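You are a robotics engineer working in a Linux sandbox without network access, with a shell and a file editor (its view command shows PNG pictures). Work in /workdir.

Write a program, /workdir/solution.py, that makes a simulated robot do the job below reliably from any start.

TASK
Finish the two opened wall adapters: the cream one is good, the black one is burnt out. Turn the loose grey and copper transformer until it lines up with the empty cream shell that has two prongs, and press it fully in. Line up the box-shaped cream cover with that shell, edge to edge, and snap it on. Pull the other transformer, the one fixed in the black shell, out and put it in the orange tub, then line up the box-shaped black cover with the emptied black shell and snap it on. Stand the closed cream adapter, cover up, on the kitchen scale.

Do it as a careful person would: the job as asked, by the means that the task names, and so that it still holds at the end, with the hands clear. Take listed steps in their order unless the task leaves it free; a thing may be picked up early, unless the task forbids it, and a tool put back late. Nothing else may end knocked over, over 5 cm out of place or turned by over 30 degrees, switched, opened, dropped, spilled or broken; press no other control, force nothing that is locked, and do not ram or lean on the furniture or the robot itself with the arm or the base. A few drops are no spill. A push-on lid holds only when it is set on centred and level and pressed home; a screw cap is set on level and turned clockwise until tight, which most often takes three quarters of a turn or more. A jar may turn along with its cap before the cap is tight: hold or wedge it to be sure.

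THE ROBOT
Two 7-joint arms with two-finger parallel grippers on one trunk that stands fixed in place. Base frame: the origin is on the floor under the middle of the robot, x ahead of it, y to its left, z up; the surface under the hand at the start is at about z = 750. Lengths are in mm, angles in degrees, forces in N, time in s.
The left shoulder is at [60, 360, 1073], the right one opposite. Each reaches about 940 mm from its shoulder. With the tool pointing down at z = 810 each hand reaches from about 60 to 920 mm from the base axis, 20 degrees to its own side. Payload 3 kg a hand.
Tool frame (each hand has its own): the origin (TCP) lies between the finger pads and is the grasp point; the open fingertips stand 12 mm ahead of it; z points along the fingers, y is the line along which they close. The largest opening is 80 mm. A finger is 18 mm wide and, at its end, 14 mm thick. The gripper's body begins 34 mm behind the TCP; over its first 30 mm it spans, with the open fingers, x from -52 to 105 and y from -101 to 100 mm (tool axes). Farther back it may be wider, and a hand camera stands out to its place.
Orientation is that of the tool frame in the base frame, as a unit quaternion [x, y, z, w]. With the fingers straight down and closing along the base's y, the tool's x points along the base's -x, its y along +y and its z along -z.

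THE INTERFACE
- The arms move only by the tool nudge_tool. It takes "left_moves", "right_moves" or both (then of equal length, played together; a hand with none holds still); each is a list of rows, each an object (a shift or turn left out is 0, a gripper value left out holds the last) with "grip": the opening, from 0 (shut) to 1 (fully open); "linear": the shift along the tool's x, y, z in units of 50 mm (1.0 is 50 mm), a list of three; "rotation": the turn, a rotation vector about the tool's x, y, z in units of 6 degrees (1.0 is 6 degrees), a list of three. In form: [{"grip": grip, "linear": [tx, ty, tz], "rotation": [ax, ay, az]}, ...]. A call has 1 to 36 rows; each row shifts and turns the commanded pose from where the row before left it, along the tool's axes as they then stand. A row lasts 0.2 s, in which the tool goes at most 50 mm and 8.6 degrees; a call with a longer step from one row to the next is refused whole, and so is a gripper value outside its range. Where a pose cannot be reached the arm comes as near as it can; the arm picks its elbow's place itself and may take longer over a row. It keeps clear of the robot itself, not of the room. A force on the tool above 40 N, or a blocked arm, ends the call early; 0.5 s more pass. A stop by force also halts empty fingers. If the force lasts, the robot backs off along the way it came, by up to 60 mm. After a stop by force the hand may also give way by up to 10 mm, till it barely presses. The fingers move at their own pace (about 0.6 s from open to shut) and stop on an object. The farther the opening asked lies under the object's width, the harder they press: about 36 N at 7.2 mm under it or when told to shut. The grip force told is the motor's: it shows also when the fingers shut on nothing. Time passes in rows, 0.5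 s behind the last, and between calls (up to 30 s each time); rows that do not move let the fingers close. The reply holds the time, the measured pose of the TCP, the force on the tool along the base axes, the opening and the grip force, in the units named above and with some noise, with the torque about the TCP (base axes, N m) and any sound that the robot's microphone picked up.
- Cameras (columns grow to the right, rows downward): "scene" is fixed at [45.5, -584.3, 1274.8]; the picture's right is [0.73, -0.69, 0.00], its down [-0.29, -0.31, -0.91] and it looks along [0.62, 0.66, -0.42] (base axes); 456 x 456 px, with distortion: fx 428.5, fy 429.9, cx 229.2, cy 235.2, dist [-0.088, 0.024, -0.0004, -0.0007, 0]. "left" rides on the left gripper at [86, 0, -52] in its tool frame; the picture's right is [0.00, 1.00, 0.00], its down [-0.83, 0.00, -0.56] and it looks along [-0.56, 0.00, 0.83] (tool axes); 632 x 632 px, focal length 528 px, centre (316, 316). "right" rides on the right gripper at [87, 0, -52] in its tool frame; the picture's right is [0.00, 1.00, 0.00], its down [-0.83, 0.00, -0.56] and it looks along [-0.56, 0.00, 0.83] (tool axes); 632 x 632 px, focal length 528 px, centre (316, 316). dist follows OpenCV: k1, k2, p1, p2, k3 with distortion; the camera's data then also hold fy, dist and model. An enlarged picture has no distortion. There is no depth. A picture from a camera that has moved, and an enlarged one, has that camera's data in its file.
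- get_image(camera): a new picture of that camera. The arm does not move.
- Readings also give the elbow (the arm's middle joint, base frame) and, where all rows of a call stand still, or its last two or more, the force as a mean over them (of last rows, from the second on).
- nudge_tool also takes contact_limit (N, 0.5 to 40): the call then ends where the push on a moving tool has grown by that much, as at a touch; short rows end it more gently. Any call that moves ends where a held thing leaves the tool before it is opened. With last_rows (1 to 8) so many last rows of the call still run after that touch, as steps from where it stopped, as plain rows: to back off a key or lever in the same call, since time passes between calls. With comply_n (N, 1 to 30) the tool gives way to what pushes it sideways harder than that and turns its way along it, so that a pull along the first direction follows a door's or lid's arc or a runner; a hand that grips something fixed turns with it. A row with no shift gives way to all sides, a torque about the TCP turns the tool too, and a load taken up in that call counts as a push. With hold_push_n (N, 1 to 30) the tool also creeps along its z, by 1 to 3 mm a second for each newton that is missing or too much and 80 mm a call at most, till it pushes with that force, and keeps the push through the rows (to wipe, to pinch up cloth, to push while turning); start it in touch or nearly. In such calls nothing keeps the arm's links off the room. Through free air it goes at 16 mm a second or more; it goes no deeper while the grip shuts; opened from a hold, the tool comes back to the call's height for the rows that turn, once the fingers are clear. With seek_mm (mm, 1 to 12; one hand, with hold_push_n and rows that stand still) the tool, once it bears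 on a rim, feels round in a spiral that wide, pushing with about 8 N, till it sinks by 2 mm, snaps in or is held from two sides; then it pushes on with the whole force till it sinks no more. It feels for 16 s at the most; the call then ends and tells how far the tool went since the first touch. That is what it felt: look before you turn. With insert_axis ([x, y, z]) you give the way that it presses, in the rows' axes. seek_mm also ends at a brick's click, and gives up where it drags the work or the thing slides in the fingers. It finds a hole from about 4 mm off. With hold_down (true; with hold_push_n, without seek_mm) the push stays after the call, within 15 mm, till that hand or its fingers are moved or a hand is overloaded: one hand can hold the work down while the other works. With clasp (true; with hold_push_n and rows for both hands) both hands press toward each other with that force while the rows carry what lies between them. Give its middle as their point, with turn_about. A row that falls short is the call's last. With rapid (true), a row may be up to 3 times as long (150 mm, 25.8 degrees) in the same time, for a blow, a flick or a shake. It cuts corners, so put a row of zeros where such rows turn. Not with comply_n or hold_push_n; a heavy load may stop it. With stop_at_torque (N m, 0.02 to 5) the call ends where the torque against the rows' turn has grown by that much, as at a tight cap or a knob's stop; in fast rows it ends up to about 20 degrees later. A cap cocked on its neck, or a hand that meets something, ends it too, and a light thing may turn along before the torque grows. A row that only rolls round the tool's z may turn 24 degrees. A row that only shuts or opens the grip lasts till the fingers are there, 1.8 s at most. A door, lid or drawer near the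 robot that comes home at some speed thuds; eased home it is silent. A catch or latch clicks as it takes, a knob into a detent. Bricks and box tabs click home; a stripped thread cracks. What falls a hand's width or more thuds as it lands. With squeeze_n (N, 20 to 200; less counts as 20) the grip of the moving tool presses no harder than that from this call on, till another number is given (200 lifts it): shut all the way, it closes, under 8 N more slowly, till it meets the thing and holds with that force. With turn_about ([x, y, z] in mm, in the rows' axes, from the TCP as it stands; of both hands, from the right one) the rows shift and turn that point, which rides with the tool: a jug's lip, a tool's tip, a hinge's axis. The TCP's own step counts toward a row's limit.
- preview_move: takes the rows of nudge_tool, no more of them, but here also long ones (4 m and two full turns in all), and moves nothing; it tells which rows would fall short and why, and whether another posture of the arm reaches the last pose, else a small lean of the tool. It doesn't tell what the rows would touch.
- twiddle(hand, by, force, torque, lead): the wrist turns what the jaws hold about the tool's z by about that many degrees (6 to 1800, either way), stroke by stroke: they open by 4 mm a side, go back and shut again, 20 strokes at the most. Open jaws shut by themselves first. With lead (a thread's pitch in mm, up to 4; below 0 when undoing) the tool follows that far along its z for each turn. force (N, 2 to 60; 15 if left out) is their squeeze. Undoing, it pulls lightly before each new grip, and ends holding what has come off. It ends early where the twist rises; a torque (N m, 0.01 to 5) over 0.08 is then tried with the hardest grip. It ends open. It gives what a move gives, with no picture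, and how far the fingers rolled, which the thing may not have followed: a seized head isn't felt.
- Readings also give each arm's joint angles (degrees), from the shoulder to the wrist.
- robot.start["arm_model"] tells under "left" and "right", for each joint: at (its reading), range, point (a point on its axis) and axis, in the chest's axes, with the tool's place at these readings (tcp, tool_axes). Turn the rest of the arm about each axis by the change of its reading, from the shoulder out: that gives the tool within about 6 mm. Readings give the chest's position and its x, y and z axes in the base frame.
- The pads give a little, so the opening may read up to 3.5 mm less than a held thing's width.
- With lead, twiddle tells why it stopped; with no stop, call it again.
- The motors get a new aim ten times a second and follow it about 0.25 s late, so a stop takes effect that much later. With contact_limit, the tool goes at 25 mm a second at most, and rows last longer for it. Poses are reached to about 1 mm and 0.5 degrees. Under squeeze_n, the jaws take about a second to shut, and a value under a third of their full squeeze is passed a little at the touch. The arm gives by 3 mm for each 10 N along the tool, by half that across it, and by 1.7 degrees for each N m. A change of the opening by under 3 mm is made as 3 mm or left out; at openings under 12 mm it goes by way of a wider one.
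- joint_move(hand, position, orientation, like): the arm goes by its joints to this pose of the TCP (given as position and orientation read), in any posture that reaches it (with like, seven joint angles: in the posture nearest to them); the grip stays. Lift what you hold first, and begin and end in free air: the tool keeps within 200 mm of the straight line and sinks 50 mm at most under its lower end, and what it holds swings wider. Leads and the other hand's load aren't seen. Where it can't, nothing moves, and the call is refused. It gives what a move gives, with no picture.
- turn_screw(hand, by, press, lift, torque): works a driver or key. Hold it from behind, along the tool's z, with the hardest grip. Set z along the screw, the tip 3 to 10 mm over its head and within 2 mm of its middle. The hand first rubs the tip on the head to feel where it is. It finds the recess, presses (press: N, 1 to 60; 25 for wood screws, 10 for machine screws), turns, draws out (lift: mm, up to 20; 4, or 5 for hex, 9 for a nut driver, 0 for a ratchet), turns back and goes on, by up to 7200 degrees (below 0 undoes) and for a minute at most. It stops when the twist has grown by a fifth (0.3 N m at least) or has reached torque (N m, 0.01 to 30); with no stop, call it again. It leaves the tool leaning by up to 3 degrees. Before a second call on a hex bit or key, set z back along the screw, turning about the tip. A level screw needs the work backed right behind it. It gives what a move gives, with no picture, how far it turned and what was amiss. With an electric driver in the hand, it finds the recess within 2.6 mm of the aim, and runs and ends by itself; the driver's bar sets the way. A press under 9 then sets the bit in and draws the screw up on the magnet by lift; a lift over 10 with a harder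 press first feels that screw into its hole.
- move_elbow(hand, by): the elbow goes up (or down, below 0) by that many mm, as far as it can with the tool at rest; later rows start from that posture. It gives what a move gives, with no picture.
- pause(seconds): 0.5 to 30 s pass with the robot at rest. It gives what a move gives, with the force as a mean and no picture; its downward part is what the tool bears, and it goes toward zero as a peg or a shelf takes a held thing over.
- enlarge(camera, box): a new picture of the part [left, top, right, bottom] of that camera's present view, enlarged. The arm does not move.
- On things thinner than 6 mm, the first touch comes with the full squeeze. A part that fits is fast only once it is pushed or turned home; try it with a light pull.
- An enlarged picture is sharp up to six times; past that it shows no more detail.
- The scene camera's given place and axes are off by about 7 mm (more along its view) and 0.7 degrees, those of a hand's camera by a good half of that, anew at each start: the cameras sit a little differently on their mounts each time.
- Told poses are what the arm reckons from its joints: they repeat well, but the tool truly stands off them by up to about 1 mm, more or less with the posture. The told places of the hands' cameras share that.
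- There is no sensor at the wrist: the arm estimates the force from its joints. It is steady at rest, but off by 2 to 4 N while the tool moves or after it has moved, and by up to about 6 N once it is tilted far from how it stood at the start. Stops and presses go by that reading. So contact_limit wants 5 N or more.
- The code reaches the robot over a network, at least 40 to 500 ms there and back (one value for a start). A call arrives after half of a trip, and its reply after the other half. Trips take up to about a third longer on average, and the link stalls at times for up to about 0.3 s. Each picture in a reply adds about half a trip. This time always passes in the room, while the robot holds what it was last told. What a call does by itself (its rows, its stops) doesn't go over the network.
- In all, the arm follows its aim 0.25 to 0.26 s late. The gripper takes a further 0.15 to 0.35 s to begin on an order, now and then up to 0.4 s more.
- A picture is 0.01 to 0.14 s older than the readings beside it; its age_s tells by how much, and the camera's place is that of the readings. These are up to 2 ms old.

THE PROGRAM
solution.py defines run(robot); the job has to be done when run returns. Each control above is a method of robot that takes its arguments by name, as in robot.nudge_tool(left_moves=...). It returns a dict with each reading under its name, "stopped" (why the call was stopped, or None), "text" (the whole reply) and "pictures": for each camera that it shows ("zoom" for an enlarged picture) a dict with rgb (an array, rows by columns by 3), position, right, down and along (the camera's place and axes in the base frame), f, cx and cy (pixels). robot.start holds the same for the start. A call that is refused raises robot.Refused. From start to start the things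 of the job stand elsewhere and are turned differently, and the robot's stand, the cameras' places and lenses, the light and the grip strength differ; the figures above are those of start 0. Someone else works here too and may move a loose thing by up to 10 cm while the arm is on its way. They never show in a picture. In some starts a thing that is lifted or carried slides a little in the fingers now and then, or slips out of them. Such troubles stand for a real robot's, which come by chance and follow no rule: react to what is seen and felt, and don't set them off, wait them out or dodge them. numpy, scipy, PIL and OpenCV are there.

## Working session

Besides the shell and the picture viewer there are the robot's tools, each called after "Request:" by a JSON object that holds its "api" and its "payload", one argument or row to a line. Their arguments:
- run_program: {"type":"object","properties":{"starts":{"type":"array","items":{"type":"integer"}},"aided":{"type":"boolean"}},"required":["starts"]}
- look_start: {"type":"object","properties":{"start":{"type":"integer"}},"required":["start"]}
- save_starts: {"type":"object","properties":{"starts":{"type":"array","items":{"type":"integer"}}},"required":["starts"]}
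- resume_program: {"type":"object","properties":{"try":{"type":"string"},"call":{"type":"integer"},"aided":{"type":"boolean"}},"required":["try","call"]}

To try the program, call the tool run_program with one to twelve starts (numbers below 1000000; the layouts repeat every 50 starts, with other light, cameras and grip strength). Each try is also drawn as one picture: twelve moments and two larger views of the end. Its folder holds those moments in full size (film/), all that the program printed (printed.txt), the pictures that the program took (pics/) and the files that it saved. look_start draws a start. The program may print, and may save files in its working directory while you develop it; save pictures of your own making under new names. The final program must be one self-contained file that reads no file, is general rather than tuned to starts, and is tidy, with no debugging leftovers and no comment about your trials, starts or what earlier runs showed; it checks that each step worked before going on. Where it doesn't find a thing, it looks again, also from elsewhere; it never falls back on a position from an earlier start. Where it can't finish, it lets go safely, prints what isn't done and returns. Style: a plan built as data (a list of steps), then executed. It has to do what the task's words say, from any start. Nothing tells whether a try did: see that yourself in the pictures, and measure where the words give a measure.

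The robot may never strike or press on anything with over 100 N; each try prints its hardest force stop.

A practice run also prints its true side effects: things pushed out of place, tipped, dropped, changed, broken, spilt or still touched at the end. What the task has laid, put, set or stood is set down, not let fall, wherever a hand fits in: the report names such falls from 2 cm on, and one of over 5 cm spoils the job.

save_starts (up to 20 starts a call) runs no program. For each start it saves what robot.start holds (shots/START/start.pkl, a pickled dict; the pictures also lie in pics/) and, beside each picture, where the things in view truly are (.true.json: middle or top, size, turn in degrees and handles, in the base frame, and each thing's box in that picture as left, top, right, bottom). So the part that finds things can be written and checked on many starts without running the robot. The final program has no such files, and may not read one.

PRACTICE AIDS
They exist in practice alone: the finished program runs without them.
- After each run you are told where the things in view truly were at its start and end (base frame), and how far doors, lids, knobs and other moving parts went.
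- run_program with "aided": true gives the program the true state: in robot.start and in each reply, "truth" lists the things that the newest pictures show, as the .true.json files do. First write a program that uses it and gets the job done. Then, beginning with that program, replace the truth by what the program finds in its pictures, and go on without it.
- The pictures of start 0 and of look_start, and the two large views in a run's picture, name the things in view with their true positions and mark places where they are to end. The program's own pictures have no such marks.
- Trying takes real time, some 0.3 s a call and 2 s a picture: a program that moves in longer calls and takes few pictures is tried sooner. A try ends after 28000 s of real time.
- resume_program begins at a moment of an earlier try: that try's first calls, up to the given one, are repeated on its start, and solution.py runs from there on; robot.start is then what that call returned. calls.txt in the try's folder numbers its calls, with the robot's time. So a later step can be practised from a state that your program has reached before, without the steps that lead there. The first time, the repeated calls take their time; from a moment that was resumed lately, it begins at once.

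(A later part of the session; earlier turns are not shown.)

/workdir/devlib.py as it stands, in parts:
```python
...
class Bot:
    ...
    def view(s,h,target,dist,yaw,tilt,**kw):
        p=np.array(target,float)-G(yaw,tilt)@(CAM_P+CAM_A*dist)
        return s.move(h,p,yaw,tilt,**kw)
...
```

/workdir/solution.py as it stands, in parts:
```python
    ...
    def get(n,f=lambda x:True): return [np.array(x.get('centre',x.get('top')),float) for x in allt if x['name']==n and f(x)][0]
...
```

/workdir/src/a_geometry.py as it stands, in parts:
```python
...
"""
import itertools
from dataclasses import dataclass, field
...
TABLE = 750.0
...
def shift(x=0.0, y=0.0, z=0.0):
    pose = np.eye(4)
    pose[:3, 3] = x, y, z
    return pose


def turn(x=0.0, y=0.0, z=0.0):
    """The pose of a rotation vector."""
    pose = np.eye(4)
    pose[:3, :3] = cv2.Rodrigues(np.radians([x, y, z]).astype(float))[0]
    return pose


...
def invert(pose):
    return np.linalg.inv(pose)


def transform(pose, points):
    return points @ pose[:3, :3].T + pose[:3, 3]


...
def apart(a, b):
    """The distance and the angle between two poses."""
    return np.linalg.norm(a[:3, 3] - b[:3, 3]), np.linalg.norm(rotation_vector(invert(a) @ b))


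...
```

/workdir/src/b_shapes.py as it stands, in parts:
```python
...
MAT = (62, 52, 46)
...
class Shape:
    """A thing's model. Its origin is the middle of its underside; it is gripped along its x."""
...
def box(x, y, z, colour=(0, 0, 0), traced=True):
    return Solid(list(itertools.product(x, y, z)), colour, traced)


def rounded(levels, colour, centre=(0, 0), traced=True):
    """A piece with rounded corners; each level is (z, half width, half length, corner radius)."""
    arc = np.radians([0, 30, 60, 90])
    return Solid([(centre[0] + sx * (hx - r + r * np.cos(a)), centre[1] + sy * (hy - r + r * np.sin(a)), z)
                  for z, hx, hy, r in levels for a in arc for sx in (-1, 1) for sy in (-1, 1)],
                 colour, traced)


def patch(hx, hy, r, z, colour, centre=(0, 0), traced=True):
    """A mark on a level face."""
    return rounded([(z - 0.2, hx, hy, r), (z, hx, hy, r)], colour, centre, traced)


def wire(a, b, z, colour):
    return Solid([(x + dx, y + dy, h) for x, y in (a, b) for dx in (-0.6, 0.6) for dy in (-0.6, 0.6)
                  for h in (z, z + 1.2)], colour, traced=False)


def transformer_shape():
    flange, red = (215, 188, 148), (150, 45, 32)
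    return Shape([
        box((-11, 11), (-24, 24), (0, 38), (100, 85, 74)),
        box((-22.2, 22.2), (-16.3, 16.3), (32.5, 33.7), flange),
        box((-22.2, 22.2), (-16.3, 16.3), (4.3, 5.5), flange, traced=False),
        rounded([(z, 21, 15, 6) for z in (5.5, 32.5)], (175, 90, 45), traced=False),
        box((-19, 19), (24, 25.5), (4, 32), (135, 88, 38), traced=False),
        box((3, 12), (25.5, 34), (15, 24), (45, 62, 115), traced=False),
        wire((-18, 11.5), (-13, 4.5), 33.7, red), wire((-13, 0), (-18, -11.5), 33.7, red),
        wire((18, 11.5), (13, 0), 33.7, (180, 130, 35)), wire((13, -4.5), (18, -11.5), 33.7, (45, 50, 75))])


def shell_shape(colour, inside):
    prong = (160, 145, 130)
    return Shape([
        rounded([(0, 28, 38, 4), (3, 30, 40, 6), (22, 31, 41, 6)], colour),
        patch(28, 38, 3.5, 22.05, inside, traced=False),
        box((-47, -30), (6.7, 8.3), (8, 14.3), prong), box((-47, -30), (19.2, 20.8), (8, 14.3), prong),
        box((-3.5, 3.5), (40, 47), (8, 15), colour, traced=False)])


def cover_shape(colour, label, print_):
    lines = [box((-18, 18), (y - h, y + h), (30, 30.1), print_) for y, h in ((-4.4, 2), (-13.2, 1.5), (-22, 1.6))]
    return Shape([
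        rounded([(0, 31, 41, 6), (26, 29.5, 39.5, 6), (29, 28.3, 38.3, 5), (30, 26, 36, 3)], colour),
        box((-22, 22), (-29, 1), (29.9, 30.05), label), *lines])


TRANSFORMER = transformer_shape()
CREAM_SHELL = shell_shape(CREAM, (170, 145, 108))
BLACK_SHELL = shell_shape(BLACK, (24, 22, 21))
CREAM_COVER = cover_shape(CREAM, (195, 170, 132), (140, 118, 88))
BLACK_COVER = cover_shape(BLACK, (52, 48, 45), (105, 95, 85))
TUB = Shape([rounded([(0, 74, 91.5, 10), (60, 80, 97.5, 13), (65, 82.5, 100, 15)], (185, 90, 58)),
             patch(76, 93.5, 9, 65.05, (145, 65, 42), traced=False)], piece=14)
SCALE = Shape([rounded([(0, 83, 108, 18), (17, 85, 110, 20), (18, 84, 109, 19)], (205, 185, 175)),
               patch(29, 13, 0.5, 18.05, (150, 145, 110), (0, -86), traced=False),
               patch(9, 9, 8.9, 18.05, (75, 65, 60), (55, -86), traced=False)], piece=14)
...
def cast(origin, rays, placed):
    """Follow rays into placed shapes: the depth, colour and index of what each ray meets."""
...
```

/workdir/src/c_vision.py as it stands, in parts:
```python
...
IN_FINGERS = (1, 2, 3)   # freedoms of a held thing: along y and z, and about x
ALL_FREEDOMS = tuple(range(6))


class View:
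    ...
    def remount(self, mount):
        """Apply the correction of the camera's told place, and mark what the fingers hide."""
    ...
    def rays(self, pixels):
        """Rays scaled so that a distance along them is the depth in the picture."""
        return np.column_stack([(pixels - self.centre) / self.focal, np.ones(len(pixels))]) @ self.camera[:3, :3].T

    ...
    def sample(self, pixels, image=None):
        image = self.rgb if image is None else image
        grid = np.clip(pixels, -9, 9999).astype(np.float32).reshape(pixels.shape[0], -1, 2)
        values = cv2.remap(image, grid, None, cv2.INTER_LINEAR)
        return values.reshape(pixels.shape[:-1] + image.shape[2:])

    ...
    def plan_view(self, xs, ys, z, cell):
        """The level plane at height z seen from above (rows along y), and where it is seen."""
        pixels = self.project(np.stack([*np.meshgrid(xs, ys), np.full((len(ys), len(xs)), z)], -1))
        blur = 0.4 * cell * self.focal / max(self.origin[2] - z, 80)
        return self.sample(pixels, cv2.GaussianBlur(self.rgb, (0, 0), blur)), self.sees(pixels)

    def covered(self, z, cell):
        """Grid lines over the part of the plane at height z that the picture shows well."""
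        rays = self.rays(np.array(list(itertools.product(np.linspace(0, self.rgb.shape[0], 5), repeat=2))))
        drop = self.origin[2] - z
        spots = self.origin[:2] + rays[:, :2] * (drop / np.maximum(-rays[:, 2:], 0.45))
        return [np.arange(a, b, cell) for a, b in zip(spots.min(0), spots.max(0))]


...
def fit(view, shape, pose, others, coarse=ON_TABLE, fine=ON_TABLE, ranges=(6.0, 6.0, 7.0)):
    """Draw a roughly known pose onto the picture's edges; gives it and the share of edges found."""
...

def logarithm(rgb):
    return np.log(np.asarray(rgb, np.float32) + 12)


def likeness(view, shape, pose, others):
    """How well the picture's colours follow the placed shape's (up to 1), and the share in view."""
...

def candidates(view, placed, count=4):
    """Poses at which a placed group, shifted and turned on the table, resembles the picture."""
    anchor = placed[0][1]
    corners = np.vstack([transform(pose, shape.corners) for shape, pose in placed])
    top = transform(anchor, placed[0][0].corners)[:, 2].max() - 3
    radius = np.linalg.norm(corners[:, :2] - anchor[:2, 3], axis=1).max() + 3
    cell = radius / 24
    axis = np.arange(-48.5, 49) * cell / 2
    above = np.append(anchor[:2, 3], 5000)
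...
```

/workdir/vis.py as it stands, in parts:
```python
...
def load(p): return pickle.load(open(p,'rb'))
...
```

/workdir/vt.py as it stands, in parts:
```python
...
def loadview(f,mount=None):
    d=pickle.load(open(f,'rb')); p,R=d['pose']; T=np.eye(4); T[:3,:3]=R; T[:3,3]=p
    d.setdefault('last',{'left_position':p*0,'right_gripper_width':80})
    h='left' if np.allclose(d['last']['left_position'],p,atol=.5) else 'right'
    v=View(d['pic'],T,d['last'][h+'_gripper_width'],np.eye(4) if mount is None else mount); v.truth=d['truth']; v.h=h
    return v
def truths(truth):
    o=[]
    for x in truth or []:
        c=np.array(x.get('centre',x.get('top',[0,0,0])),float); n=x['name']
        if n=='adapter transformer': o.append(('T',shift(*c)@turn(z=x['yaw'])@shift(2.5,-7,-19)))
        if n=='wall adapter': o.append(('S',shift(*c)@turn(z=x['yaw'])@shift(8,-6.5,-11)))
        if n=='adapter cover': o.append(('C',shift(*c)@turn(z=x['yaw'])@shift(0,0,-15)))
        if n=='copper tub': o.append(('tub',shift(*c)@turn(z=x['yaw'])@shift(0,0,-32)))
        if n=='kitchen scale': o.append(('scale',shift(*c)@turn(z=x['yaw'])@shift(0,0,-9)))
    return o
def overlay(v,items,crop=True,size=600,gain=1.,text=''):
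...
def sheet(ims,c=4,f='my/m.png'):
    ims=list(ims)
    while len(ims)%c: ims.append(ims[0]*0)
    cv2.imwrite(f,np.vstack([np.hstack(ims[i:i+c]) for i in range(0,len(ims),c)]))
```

View /workdir/my/m.png

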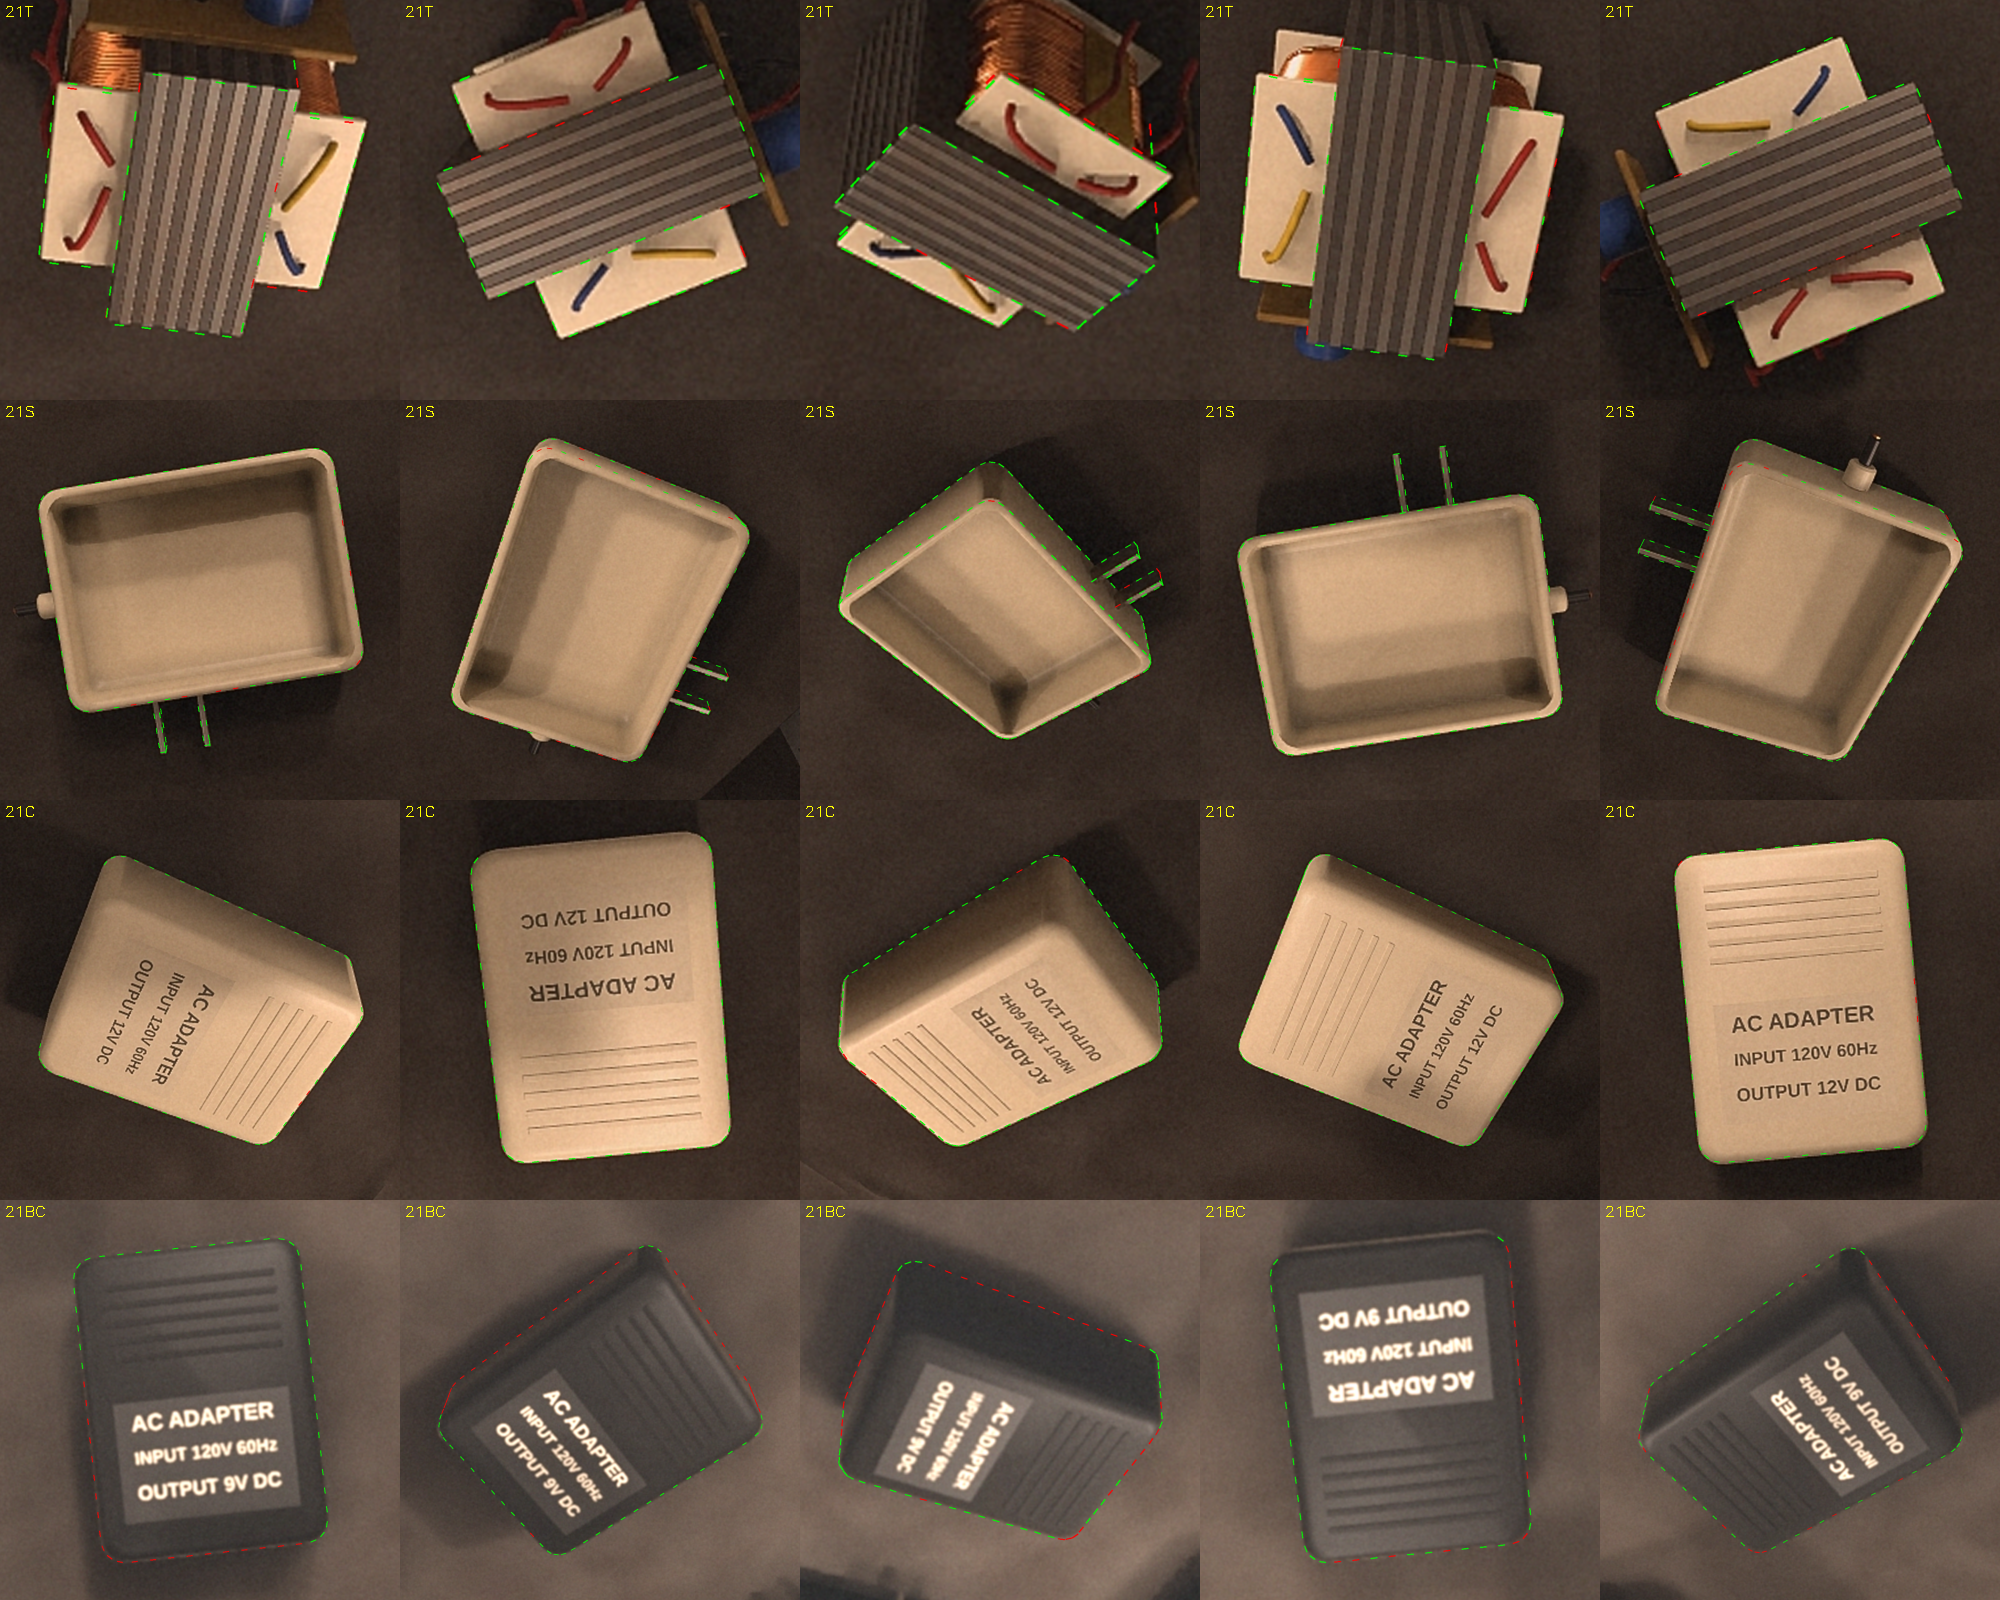

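```bash
cd /workdir && python3 - <<'E'
s=open('src/b_shapes.py').read()
a=s.index('def transformer_shape'); b=s.index('TRANSFORMER = ')
s=s[:a]+'''def transformer_shape():
    flange, red = (215, 188, 148), (150, 45, 32)
    return Shape([
        box((-10.6, 10.6), (-23.1, 23.1), (0, 37.9), (100, 85, 74)),
        box((-22.1, 22.1), (-16.2, 16.2), (31.8, 33), flange),
        box((-22, 22), (-16, 16), (5, 6.2), flange, traced=False),
        rounded([(z, 20.5, 14.5, 6) for z in (6.2, 31.8)], (175, 90, 45), traced=False),
        box((-19, 19), (23.3, 24.8), (5, 31), (135, 88, 38), traced=False),
        box((4, 13), (24.8, 34), (15, 24), (45, 62, 115), traced=False),
        wire((-18, 11.5), (-13, 4.5), 33, red), wire((-13, 0), (-18, -11.5), 33, red),
        wire((18, 11.5), (13, 0), 33, (180, 130, 35)), wire((13, -4.5), (18, -11.5), 33, (45, 50, 75))])


def shell_shape(colour, inside):
    prongs = [box((-47, -30), (y - 0.8, y + 0.8), (8, 14.2), (160, 145, 130)) for y in (5.65, 18.35)]
    return Shape([
        rounded([(0, 29, 39, 3.3), (2.3, 31, 41, 5.3), (21.5, 31, 41, 5.3)], colour),
        patch(28, 38, 3.5, 21.55, inside, traced=False),
        box((-3.5, 3.5), (40, 47), (8, 15), colour, traced=False), *prongs])


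def cover_shape(colour, label, ink):
    lines = [box((-17.8, 17.8), (y - h, y + h), (30, 30.1), ink)
             for y, h in ((-4.37, 1.95), (-13.16, 1.55), (-22, 1.7))]
    return Shape([
        rounded([(0, 31, 41, 5.7), (26, 29.3, 39.4, 5.7), (29, 27.9, 38, 4.7), (30, 26, 36, 2.7)], colour),
        box((-22.1, 22.1), (-29.2, 1), (29.9, 30.05), label), *lines])


'''+s[b:]
open('src/b_shapes.py','w').write(s)
s=open('vt.py').read().replace('shift(2.5,-7,-19)','shift(3,-8,-19)'); open('vt.py','w').write(s)
E
cat > t2.py <<'E'
from vt import *
p,mounts,poses=pickle.load(open('ba.pkl','rb'))
SH=dict(T=TRANSFORMER,S=CREAM_SHELL,C=CREAM_COVER,BT=BLACK_SHELL,BC=BLACK_COVER)
col={}
for (s,n),q in poses.items():
    for i in range(5):
        v=loadview(f'runs/015_start{s}/{n}_{i}.pkl'); v.remount(mounts[s,v.h]); sh=SH[n]; oth=[]
        if n=='BT': oth=[(TRANSFORMER,q)]; q0=q@shift(z=-3)
        else: q0=q
        px=np.stack(np.meshgrid(np.arange(100,540,2.),np.arange(100,540,2.)),-1).reshape(-1,2)
        pl=[(type('S',(),dict(solids=[x])),q0) for x in sh.solids]+oth
        d,c,o=cast(v.origin,v.rays(px),pl); im=v.sample(px[:,None].reshape(220,220,2)).reshape(-1,3)
        for k in range(-1,len(sh.solids)):
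            m=o==k
            if m.sum()>5:
                sc=(c[m,0]/(sh.solids[k].colour[0] if k>=0 else MAT[0]))
                for nm,mm in (('top',sc>.95),('side',sc<.8)):
                    if mm.sum()>5: col.setdefault((n,k,nm),[]).append(im[m][mm].mean(0) if k>=0 else np.median(im[m],0))
for k,v in sorted(col.items()): print(k,np.median(v,0).round().astype(int),np.round(np.percentile(np.array(v)[:,0],[10,90])).astype(int))
ims=[]
for s in (21,10):
  for n,sh,key in (('ov1l',TUB,'tub'),('ov1l',SCALE,'scale')):
    v=loadview(f'runs/015_start{s}/{n}.pkl',mounts[s,'left']); q=[p for k,p in truths(v.truth) if k==key][0]
    q2,share=fit(v,sh,q,[],ranges=(10,10,4)); print(key,(invert(q)@q2)[:2,3].round(1),share,likeness(v,sh,q2,[]))
    px=np.stack(np.meshgrid(np.arange(632.),np.arange(632.)),-1).reshape(-1,2); c=cast(v.origin,v.rays(px),[(sh,q2)])[1].reshape(632,632,3)
    ims.append(overlay(v,[(sh,q2,[])],size=480)); v.rgb=(c*.5+v.rgb*.5).astype(np.float32); ims.append(overlay(v,[(sh,q2,[])],size=480))
sheet(ims)
E
python3 t2.py
```

```text
('BC', -1, 'top') [46 38 34] [41 57]
('BC', 0, 'side') [31 28 25] [24 38]
('BC', 0, 'top') [35 32 29] [32 43]
('BC', 1, 'top') [49 44 40] [40 58]
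('BC', 2, 'top') [97 86 74] [ 87 116]
('BC', 3, 'top') [95 84 72] [ 83 117]
('BC', 4, 'top') [91 81 70] [ 80 112]
('BT', -1, 'top') [50 42 36] [43 58]
('BT', 0, 'side') [31 28 25] [23 38]
('BT', 0, 'top') [33 30 28] [29 39]
('BT', 1, 'side') [24 22 21] [24 24]
('BT', 1, 'top') [30 25 23] [26 38]
('BT', 2, 'side') [32 29 26] [29 37]
('BT', 2, 'top') [37 35 32] [32 45]
('BT', 3, 'side') [60 51 43] [54 96]
('BT', 3, 'top') [127 110  93] [106 151]
('BT', 4, 'side') [51 43 36] [43 77]
('BT', 4, 'top') [124 109  95] [105 146]
('C', -1, 'top') [56 48 40] [51 61]
('C', 0, 'side') [95 79 60] [ 82 129]
('C', 0, 'top') [209 177 141] [190 224]
('C', 1, 'side') [182 152 118] [166 198]
('C', 1, 'top') [195 168 132] [177 214]
('C', 2, 'top') [162 137 109] [146 177]
('C', 3, 'top') [163 136 108] [146 175]
('C', 4, 'top') [164 136 106] [146 175]
('S', -1, 'top') [54 44 37] [48 59]
('S', 0, 'side') [133 111  85] [103 163]
('S', 0, 'top') [182 157 123] [173 199]
('S', 1, 'side') [172 147 111] [163 182]
('S', 1, 'top') [165 142 107] [154 183]
('S', 2, 'side') [90 76 58] [ 79 140]
('S', 2, 'top') [158 130 101] [135 190]
('S', 3, 'side') [50 41 32] [41 84]
('S', 3, 'top') [124 108  91] [ 97 158]
('S', 4, 'side') [49 41 32] [40 70]
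('S', 4, 'top') [125 110  92] [ 93 159]
('T', -1, 'top') [56 44 37] [49 63]
('T', 0, 'side') [52 43 34] [42 63]
('T', 0, 'top') [87 74 63] [ 78 111]
('T', 1, 'side') [156 132 103] [126 202]
('T', 1, 'top') [184 155 121] [163 209]
('T', 2, 'side') [104  88  70] [ 86 186]
('T', 2, 'top') [105  81  61] [ 80 165]
('T', 3, 'side') [117  68  37] [ 67 155]
('T', 4, 'side') [59 41 28] [47 72]
('T', 4, 'top') [77 55 37] [ 69 100]
('T', 5, 'side') [31 30 34] [25 39]
('T', 5, 'top') [39 47 62] [32 47]
('T', 6, 'side') [152 122  94] [124 175]
('T', 6, 'top') [131  77  59] [117 160]
('T', 7, 'side') [156 108  84] [141 165]
('T', 7, 'top') [138  89  69] [119 161]
('T', 8, 'side') [159 133  97] [115 194]
('T', 8, 'top') [157 124  67] [122 185]
('T', 9, 'side') [153 136 111] [121 170]
('T', 9, 'top') [96 84 85] [ 80 105]
tub [0.8 5.9] 0.40878109709374677 (np.float32(0.41875505), np.float64(0.9630000000000001))
scale [-2.6 -1.6] 0.5644789012309848 (np.float32(0.95617384), np.float64(0.9923333333333335))
tub [-2.9  2.6] 0.4779156740767771 (np.float32(0.41369495), np.float64(0.9976666666666668))
scale [ 0.8 -0.5] 0.7982961726259791 (np.float32(0.9408256), np.float64(0.9926666666666667))
```

View /workdir/my/m.png

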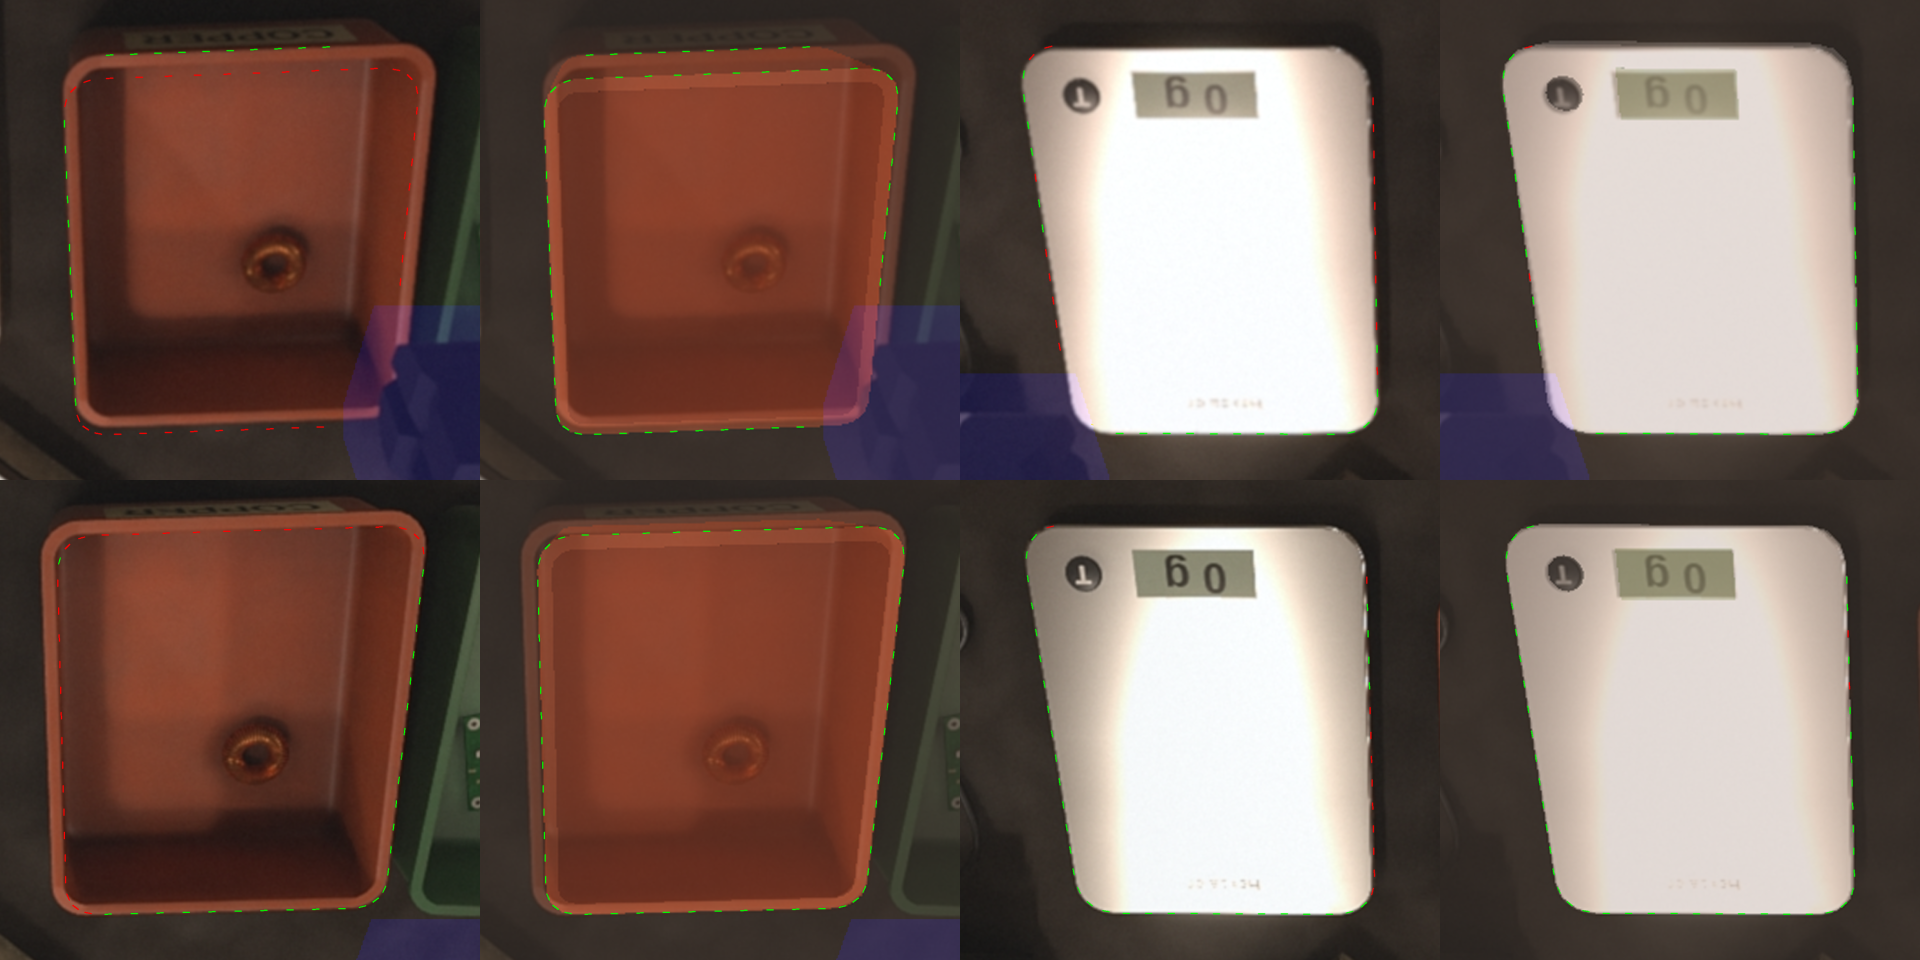

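```bash
cd /workdir && cat > src/b_shapes.py <<'E'
# --------------------------------------------------------------------------------------- shapes

MAT = (56, 47, 40)
CREAM = (205, 175, 138)
BLACK = (35, 32, 29)


class Solid:
    """A convex piece of one colour. The edges of traced pieces are looked for in pictures.

    A piece with a depth stands for the mouth of a hollow that reaches down that far.
    """

    def __init__(self, corners, colour=(0, 0, 0), traced=True, depth=0.0):
        self.corners = np.array(corners, float)
        self.colour = np.array(colour, float)
        self.traced, self.depth = traced, depth
        self.hull = ConvexHull(self.corners)
        self.planes = np.unique(self.hull.equations.round(5), axis=0)

    def edge_pieces(self, length):
        """Short pieces of the edges: middle, half length as a vector, the two faces' normals."""
        normals = self.hull.equations[:, :3]
        for face, (vertices, neighbours) in enumerate(zip(self.hull.simplices, self.hull.neighbors)):
            for k, other in enumerate(neighbours):
                a, b = self.corners[np.delete(vertices, k)]
                size = np.linalg.norm(b - a)
                if other > face and size > 1.3 and normals[face] @ normals[other] < 0.9999:
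                    count = int(np.ceil(size / length))
                    for i in range(count):
                        yield (a + (b - a) * (i + 0.5) / count, (b - a) / count / 2,
                               normals[face], normals[other])


class Shape:
    """A thing's model. Its origin is the middle of its underside; it is gripped along its x."""

    def __init__(self, solids, piece=5.0):
        self.solids = solids
        self.corners = np.vstack([s.corners for s in solids])
        self.low, self.high = self.corners.min(0), self.corners.max(0)
        self.edges = np.array([e for s in solids if s.traced for e in s.edge_pieces(piece)])

    def joined(self, other, pose):
        """This shape with another one fixed to it at a pose in this one's frame."""
        return Shape(self.solids + [Solid(transform(pose, s.corners), s.colour, s.traced, s.depth)
                                    for s in other.solids])


def box(x, y, z, colour=(0, 0, 0), **options):
    return Solid(list(itertools.product(x, y, z)), colour, **options)


def rounded(levels, colour, centre=(0, 0), **options):
    """A piece with rounded corners; each level is (z, half width, half length, corner radius)."""
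    arc = np.radians([0, 30, 60, 90])
    return Solid([(centre[0] + sx * (hx - r + r * np.cos(a)), centre[1] + sy * (hy - r + r * np.sin(a)), z)
                  for z, hx, hy, r in levels for a in arc for sx in (-1, 1) for sy in (-1, 1)],
                 colour, **options)


def patch(hx, hy, r, z, colour, **options):
    """A mark on a level face."""
    return rounded([(z - 0.2, hx, hy, r), (z, hx, hy, r)], colour, traced=False, **options)


def wire(a, b, z, colour):
    return Solid([(x + dx, y + dy, h) for x, y in (a, b) for dx in (-0.6, 0.6) for dy in (-0.6, 0.6)
                  for h in (z, z + 1.2)], colour, traced=False)


def transformer_shape():
    flange, red = (200, 170, 132), (135, 48, 35)
    return Shape([
        box((-10.6, 10.6), (-23.1, 23.1), (0, 37.9), (90, 77, 66)),
        box((-22.1, 22.1), (-16.2, 16.2), (31.8, 33), flange),
        box((-22, 22), (-16, 16), (5, 6.2), (130, 105, 80), traced=False),
        rounded([(z, 20.5, 14.5, 6) for z in (6.2, 31.8)], (205, 115, 62), traced=False),
        box((-19, 19), (23.3, 24.8), (5, 31), (110, 74, 42), traced=False),
        box((4, 13), (24.8, 34), (15, 24), (42, 52, 82), traced=False),
        wire((-18, 11.5), (-13, 4.5), 33, red), wire((-13, 0), (-18, -11.5), 33, red),
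        wire((18, 11.5), (13, 0), 33, (165, 120, 40)), wire((13, -4.5), (18, -11.5), 33, (50, 52, 72))])


def shell_shape(colour, inside):
    prongs = [box((-47, -30), (y - 0.8, y + 0.8), (8, 14.2), (128, 112, 95)) for y in (5.65, 18.35)]
    return Shape([
        rounded([(0, 29, 39, 3.3), (2.3, 31, 41, 5.3), (21.5, 31, 41, 5.3)], colour),
        patch(28, 38, 3.5, 21.55, inside),
        box((-3.5, 3.5), (40, 47), (8, 15), colour, traced=False), *prongs])


def cover_shape(colour, label, ink):
    lines = [box((-17.8, 17.8), (y - h, y + h), (30, 30.1), ink)
             for y, h in ((-4.37, 1.95), (-13.16, 1.55), (-22, 1.7))]
    return Shape([
        rounded([(0, 31, 41, 5.7), (26, 29.3, 39.4, 5.7), (29, 27.9, 38, 4.7), (30, 26, 36, 2.7)], colour),
        box((-22.1, 22.1), (-29.2, 1), (29.9, 30.05), label), *lines])


TRANSFORMER = transformer_shape()
CREAM_SHELL = shell_shape(CREAM, (170, 145, 110))
BLACK_SHELL = shell_shape(BLACK, (27, 24, 22))
CREAM_COVER = cover_shape(CREAM, (195, 168, 132), (150, 126, 98))
BLACK_COVER = cover_shape(BLACK, (50, 45, 41), (97, 86, 74))
TUB = Shape([rounded([(0, 77, 94, 10), (60, 82.5, 100, 12)], (105, 48, 32), traced=False),
             rounded([(z, 87.5, 105, 16) for z in (60, 65)], (150, 75, 50)),
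             patch(80, 97.5, 10, 65.05, (120, 55, 37), depth=60)], piece=14)
SCALE = Shape([rounded([(0, 83, 108, 18), (16, 85, 110, 20), (18, 83.5, 108.5, 19)], (205, 188, 175)),
               patch(29, 13, 0.5, 18.05, (150, 145, 115), centre=(0, -86)),
               patch(9, 9, 8.9, 18.05, (80, 70, 64), centre=(55, -86))], piece=14)

TRANSFORMER_SEAT = shift(z=3)   # in a shell's frame
COVER_SEAT = shift(z=22)
TUB_FLOOR = 5.0
SCALE_PAN = shift(0, 18, 18)


def gripper_boxes(opening):
    """The gripper as boxes in the tool frame, (x range, y range, z range) each; fingers first."""
    gap = opening / 2
    finger = [((-9, 9), (gap, gap + 14), (-6, 12)), ((-10, 10), (gap + 2, gap + 24), (-23, -5)),
              ((-10, 10), (gap + 10, gap + 28), (-35, -21))]
    fingers = [(x, (s * y[0], s * y[1]), z) for s in (-1, 1) for x, y, z in finger]
    return fingers + [((-19, 19), (-101, 101), (-60, -34)), ((-27, 27), (-101, 101), (-92, -60)),
                      ((-31, 31), (-90, 90), (-108, -92)), ((-44, 44), (-44, 44), (-250, -108)),
                      ((-52, -30), (-16, 16), (-85, -45)), ((30, 85), (-6, 6), (-92, -66)),
                      ((76, 108), (-13, 13), (-80, -48))]


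def box_frame(ranges):
    """Points along the edges of a box."""
    lines = [np.linspace(a, b, int(abs(b - a) / 7) + 2) for a, b in ranges]
    return np.vstack([list(itertools.product(*[lines[k] if k == along else ranges[k] for k in range(3)]))
                      for along in range(3)])


@functools.cache
def gripper_frame(opening):
    return np.vstack([box_frame(ranges) for ranges in gripper_boxes(opening)])


def cast(origin, rays, placed):
    """Follow rays into placed shapes: the depth, colour and index of what each ray meets."""
    depth = np.full(len(rays), np.inf)
    colour = np.tile(np.array(MAT, float), (len(rays), 1))
    owner = np.full(len(rays), -1)
    for index, (shape, pose) in enumerate(placed):
        start, local = transform(invert(pose), origin), rays @ pose[:3, :3]
        to_middle = (shape.low + shape.high) / 2 - start
        miss = np.linalg.norm(np.cross(local, to_middle), axis=1) / np.linalg.norm(local, axis=1)
        near = np.flatnonzero(miss < np.linalg.norm(shape.high - shape.low) / 2)
        for solid in shape.solids if len(near) else ():
            slope = local[near] @ solid.planes[:, :3].T + 1e-12
            reach = -(solid.planes[:, :3] @ start + solid.planes[:, 3]) / slope
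            entries = np.where(slope < 0, reach, -np.inf)
            entry = entries.max(1)
            hit = (entry > 0) & (entry < np.where(slope > 0, reach, np.inf).min(1)) & (entry < depth[near])
            upward = solid.planes[entries[hit].argmax(1), :3] @ pose[2, :3]
            depth[near[hit]], owner[near[hit]] = entry[hit], index
            colour[near[hit]] = solid.colour * (0.58 + 0.42 * upward[:, None])
    return depth, colour, owner


E
sed -i 's/^import itertools/import functools\nimport itertools/' src/a_geometry.py
python3 - <<'E'
s=open('/workdir/src/c_vision.py').read()
s=s.replace('''def logarithm(rgb):
    return np.log(np.asarray(rgb, np.float32) + 12)
''','''def tones(rgb):
    """Colours on a logarithmic scale, with their hue brought out."""
    logs = np.log(np.asarray(rgb, np.float32) + 12)
    grey = logs.mean(-1, keepdims=True)
    return grey + HUE * (logs - grey)
''').replace('logarithm(','tones(').replace('ALL_FREEDOMS = tuple(range(6))','ALL_FREEDOMS = tuple(range(6))\nHUE = 2.5')
a=s.index('def candidates'); 
s=s[:a]+'''def candidates(view, shape, resting, count):
    """Poses at which a resting shape, shifted and turned on the table, resembles the picture."""
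    resting = shift(*-resting[:2, 3]) @ resting
    corners = transform(resting, shape.corners)
    top = corners[:, 2].max() - 3
    cell = (np.linalg.norm(corners[:, :2], axis=1).max() + 3) / 24
    axis = np.arange(-48.5, 49) * cell / 2
    above = np.array([0, 0, 5000.0])
    spots = np.stack([*np.meshgrid(axis, axis), np.full((98, 98), top)], -1)
    drawn = cast(above, spots.reshape(-1, 3) - above, [(shape, resting)])[1].reshape(98, 98, 3).astype(np.float32)
    drawn = tones(cv2.GaussianBlur(cv2.resize(drawn, (49, 49), interpolation=cv2.INTER_AREA), (0, 0), 0.6))
    xs, ys = view.covered(top, cell)
    shown, seen = view.plan_view(xs, ys, top, cell)
    shown = tones(np.where(seen[..., None], shown, np.percentile(shown[seen], 35, axis=0)))
    disc = (np.hypot(*np.mgrid[-24:25, -24:25]) <= 24).astype(np.float32)
    mean = cv2.filter2D(shown, -1, disc / disc.sum())
    spread = np.sqrt((cv2.filter2D(shown * shown, -1, disc / disc.sum()) - mean * mean).sum(2) + 0.02)
    padded = cv2.copyMakeBorder(shown, 24, 24, 24, 24, cv2.BORDER_REFLECT_101)
    yaws, scores = np.arange(0, 360, 10), []
    for yaw in yaws:
        pattern = cv2.warpAffine(drawn, cv2.getRotationMatrix2D((24, 24), -float(yaw), 1), (49, 49),
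                                 borderMode=cv2.BORDER_REPLICATE)
        pattern = (pattern - pattern[disc > 0].mean(0)) * disc[..., None]
        scores.append(cv2.matchTemplate(padded, pattern / np.linalg.norm(pattern), cv2.TM_CCORR))
    best, which = np.max(scores, 0) / spread / np.sqrt(disc.sum()), np.argmax(scores, 0)
    for _ in range(count):
        row, column = np.unravel_index(best.argmax(), best.shape)
        if best[row, column] < 0.25:
            return
        yield shift(xs[column], ys[row]) @ turn(z=yaws[which[row, column]]) @ resting
        cv2.circle(best, (int(column), int(row)), 14, 0, -1)


'''
open('/workdir/src/c_vision.py','w').write(s)
E
cat > t3.py <<'E'
from vt import *
import vt
vt.HUE=float(sys.argv[1])
BA=TRANSFORMER.joined(BLACK_SHELL,invert(TRANSFORMER_SEAT))
SH=dict(T=TRANSFORMER,BA=BA,S=CREAM_SHELL,C=CREAM_COVER,BC=BLACK_COVER,tub=TUB,scale=SCALE)
out={}; t0=time.time()
for d in sorted(glob.glob('runs/01[35]_start*')):
    V=[loadview(f'{d}/{n}.pkl') for n in ('ov0r','ov1r','ov0l','ov1l')]
    tr=sum([truths(v.truth) for v in V],[])
    def tp(n):
        f=dict(T=lambda k,p:k=='T' and p[2,3]<752,BA=lambda k,p:k=='T' and p[2,3]>752,S=lambda k,p:k=='S' and p[1,3]<10,C=lambda k,p:k=='C' and p[1,3]<0,BC=lambda k,p:k=='C' and p[1,3]>0).get(n,lambda k,p:k==n)
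        return [p for k,p in tr if f(k,p)][0]
    for n,sh in SH.items():
        T=tp(n); res=[]
        for vi,v in enumerate(V):
            for ci,p in enumerate(candidates(v,sh,shift(z=TABLE-sh.low[2]),3)):
                for fl in (0,180):
                    try: q,share=fit(v,sh,p@turn(z=fl),[])
                    except Trouble: continue
                    lk,vis=likeness(v,sh,q,[]); dd,aa=apart(q,T)
                    res.append((lk,share,vis,'ok' if dd<20 and aa<8 else 'flip' if dd<20 and aa>172 else 'bad',vi,ci))
        g=lambda k:max([r for r in res if r[3]==k and r[2]>.5],key=lambda r:r[0]+.3*r[1],default=(0,0,0,'',-1,-1))
        out.setdefault(n,[]).append(' '.join('%.2f/%.2f'%g(k)[:2] for k in ('ok','flip','bad'))+' v%.1f c%d'%(g('ok')[2],g('ok')[5]))
for n in out: print(n,' | '.join(out[n]))
print(time.time()-t0)
E
python3 t3.py 2.5
```

```text
T 0.91/0.91 0.82/0.82 0.89/0.87 v0.9 c0 | 0.89/0.79 0.75/0.80 0.90/0.84 v0.9 c0 | 0.91/0.95 0.80/0.94 0.89/0.80 v0.9 c0 | 0.86/0.87 0.77/0.88 0.88/0.92 v0.9 c0 | 0.89/0.87 0.81/0.85 0.89/0.77 v0.9 c0 | 0.81/0.85 0.76/0.84 0.86/0.71 v0.9 c0 | 0.88/0.83 0.79/0.81 0.86/0.85 v0.9 c0 | 0.90/0.87 0.81/0.87 0.90/0.80 v0.9 c0 | 0.93/0.87 0.86/0.82 0.90/0.72 v0.8 c0 | 0.89/0.76 0.84/0.70 0.87/0.64 v0.9 c0
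BA 0.89/0.56 0.80/0.46 0.87/0.48 v0.9 c0 | 0.89/0.57 0.80/0.41 0.67/0.25 v0.9 c0 | 0.88/0.61 0.81/0.44 0.82/0.38 v0.9 c0 | 0.89/0.59 0.82/0.49 0.76/0.32 v0.9 c0 | 0.89/0.65 0.82/0.53 0.86/0.32 v0.9 c0 | 0.90/0.53 0.82/0.49 0.82/0.39 v0.9 c0 | 0.87/0.59 0.81/0.53 0.86/0.40 v0.7 c1 | 0.91/0.51 0.80/0.37 0.83/0.37 v0.9 c0 | 0.89/0.60 0.81/0.46 0.88/0.34 v0.9 c0 | 0.88/0.53 0.79/0.44 0.80/0.32 v0.9 c0
S 0.00/0.00 0.00/0.00 0.91/0.59 v0.0 c-1 | 0.96/0.79 0.94/0.64 0.89/0.60 v0.9 c0 | 0.94/0.96 0.91/0.81 0.90/0.47 v0.9 c1 | 0.92/0.87 0.90/0.80 0.84/0.70 v0.9 c0 | 0.95/0.97 0.92/0.78 0.87/0.45 v0.9 c0 | 0.94/0.82 0.91/0.74 0.92/0.74 v0.9 c0 | 0.92/0.77 0.89/0.58 0.94/0.60 v0.9 c1 | 0.92/0.97 0.89/0.83 0.91/0.52 v0.9 c1 | 0.95/0.90 0.93/0.72 0.92/0.63 v0.9 c0 | 0.94/0.79 0.92/0.78 0.91/0.52 v0.9 c1
C 0.97/0.95 0.95/0.41 0.82/0.00 v1.0 c0 | 0.98/0.83 0.95/0.46 0.89/0.34 v1.0 c0 | 0.98/0.97 0.96/0.37 0.84/0.33 v1.0 c0 | 0.89/0.94 0.89/0.37 0.88/0.38 v1.0 c1 | 0.98/0.94 0.92/0.55 0.86/0.26 v1.0 c0 | 0.98/0.93 0.95/0.37 0.87/0.56 v1.0 c0 | 0.95/0.91 0.93/0.36 0.86/0.32 v1.0 c0 | 0.97/0.99 0.95/0.53 0.78/0.29 v1.0 c0 | 0.98/0.94 0.95/0.34 0.90/0.26 v1.0 c0 | 0.98/0.95 0.96/0.52 0.87/0.22 v1.0 c0
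BC 0.75/0.83 0.04/0.35 0.74/0.66 v1.0 c0 | 0.74/0.85 0.01/0.36 0.56/0.28 v1.0 c0 | 0.74/0.84 0.17/0.42 0.73/0.40 v1.0 c0 | 0.00/0.00 0.00/0.00 0.69/0.70 v0.0 c-1 | 0.59/0.31 0.00/0.00 0.76/0.55 v1.0 c2 | 0.75/0.86 -0.17/0.38 0.78/0.60 v1.0 c1 | 0.79/0.92 -0.06/0.45 0.69/0.66 v0.8 c2 | 0.00/0.00 0.00/0.00 0.75/0.59 v0.0 c-1 | 0.78/0.73 0.02/0.29 0.76/0.56 v1.0 c0 | 0.73/0.77 -0.30/0.32 0.76/0.57 v1.0 c2
tub 0.73/0.38 0.73/0.36 0.57/0.37 v1.0 c0 | 0.83/0.44 0.83/0.43 0.39/0.39 v1.0 c0 | 0.00/0.00 0.00/0.00 0.68/0.21 v0.0 c-1 | 0.78/0.23 0.78/0.23 0.62/0.64 v1.0 c0 | 0.83/0.82 0.83/0.82 0.44/0.35 v1.0 c0 | 0.77/0.72 0.77/0.72 0.54/0.29 v0.9 c0 | 0.75/0.57 0.75/0.57 0.55/0.55 v1.0 c0 | 0.72/0.49 0.72/0.49 0.58/0.37 v1.0 c0 | 0.76/0.39 0.76/0.39 0.57/0.64 v1.0 c0 | 0.76/0.77 0.76/0.77 0.58/0.68 v1.0 c0
scale 0.89/0.91 0.87/0.91 0.65/0.33 v1.0 c0 | 0.91/0.72 0.87/0.79 0.57/0.24 v1.0 c0 | 0.90/0.77 0.87/0.77 0.49/0.24 v1.0 c0 | 0.91/0.62 0.91/0.62 0.60/0.69 v0.9 c0 | 0.90/0.86 0.91/0.86 0.51/0.38 v0.6 c0 | 0.87/0.75 0.87/0.75 0.64/0.37 v1.0 c0 | 0.93/0.69 0.90/0.75 0.53/0.13 v1.0 c0 | 0.95/0.54 0.93/0.54 0.64/0.31 v1.0 c0 | 0.95/0.57 0.93/0.57 0.64/0.33 v1.0 c0 | 0.95/0.73 0.93/0.73 0.62/0.40 v1.0 c0
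199.75925254821777
```

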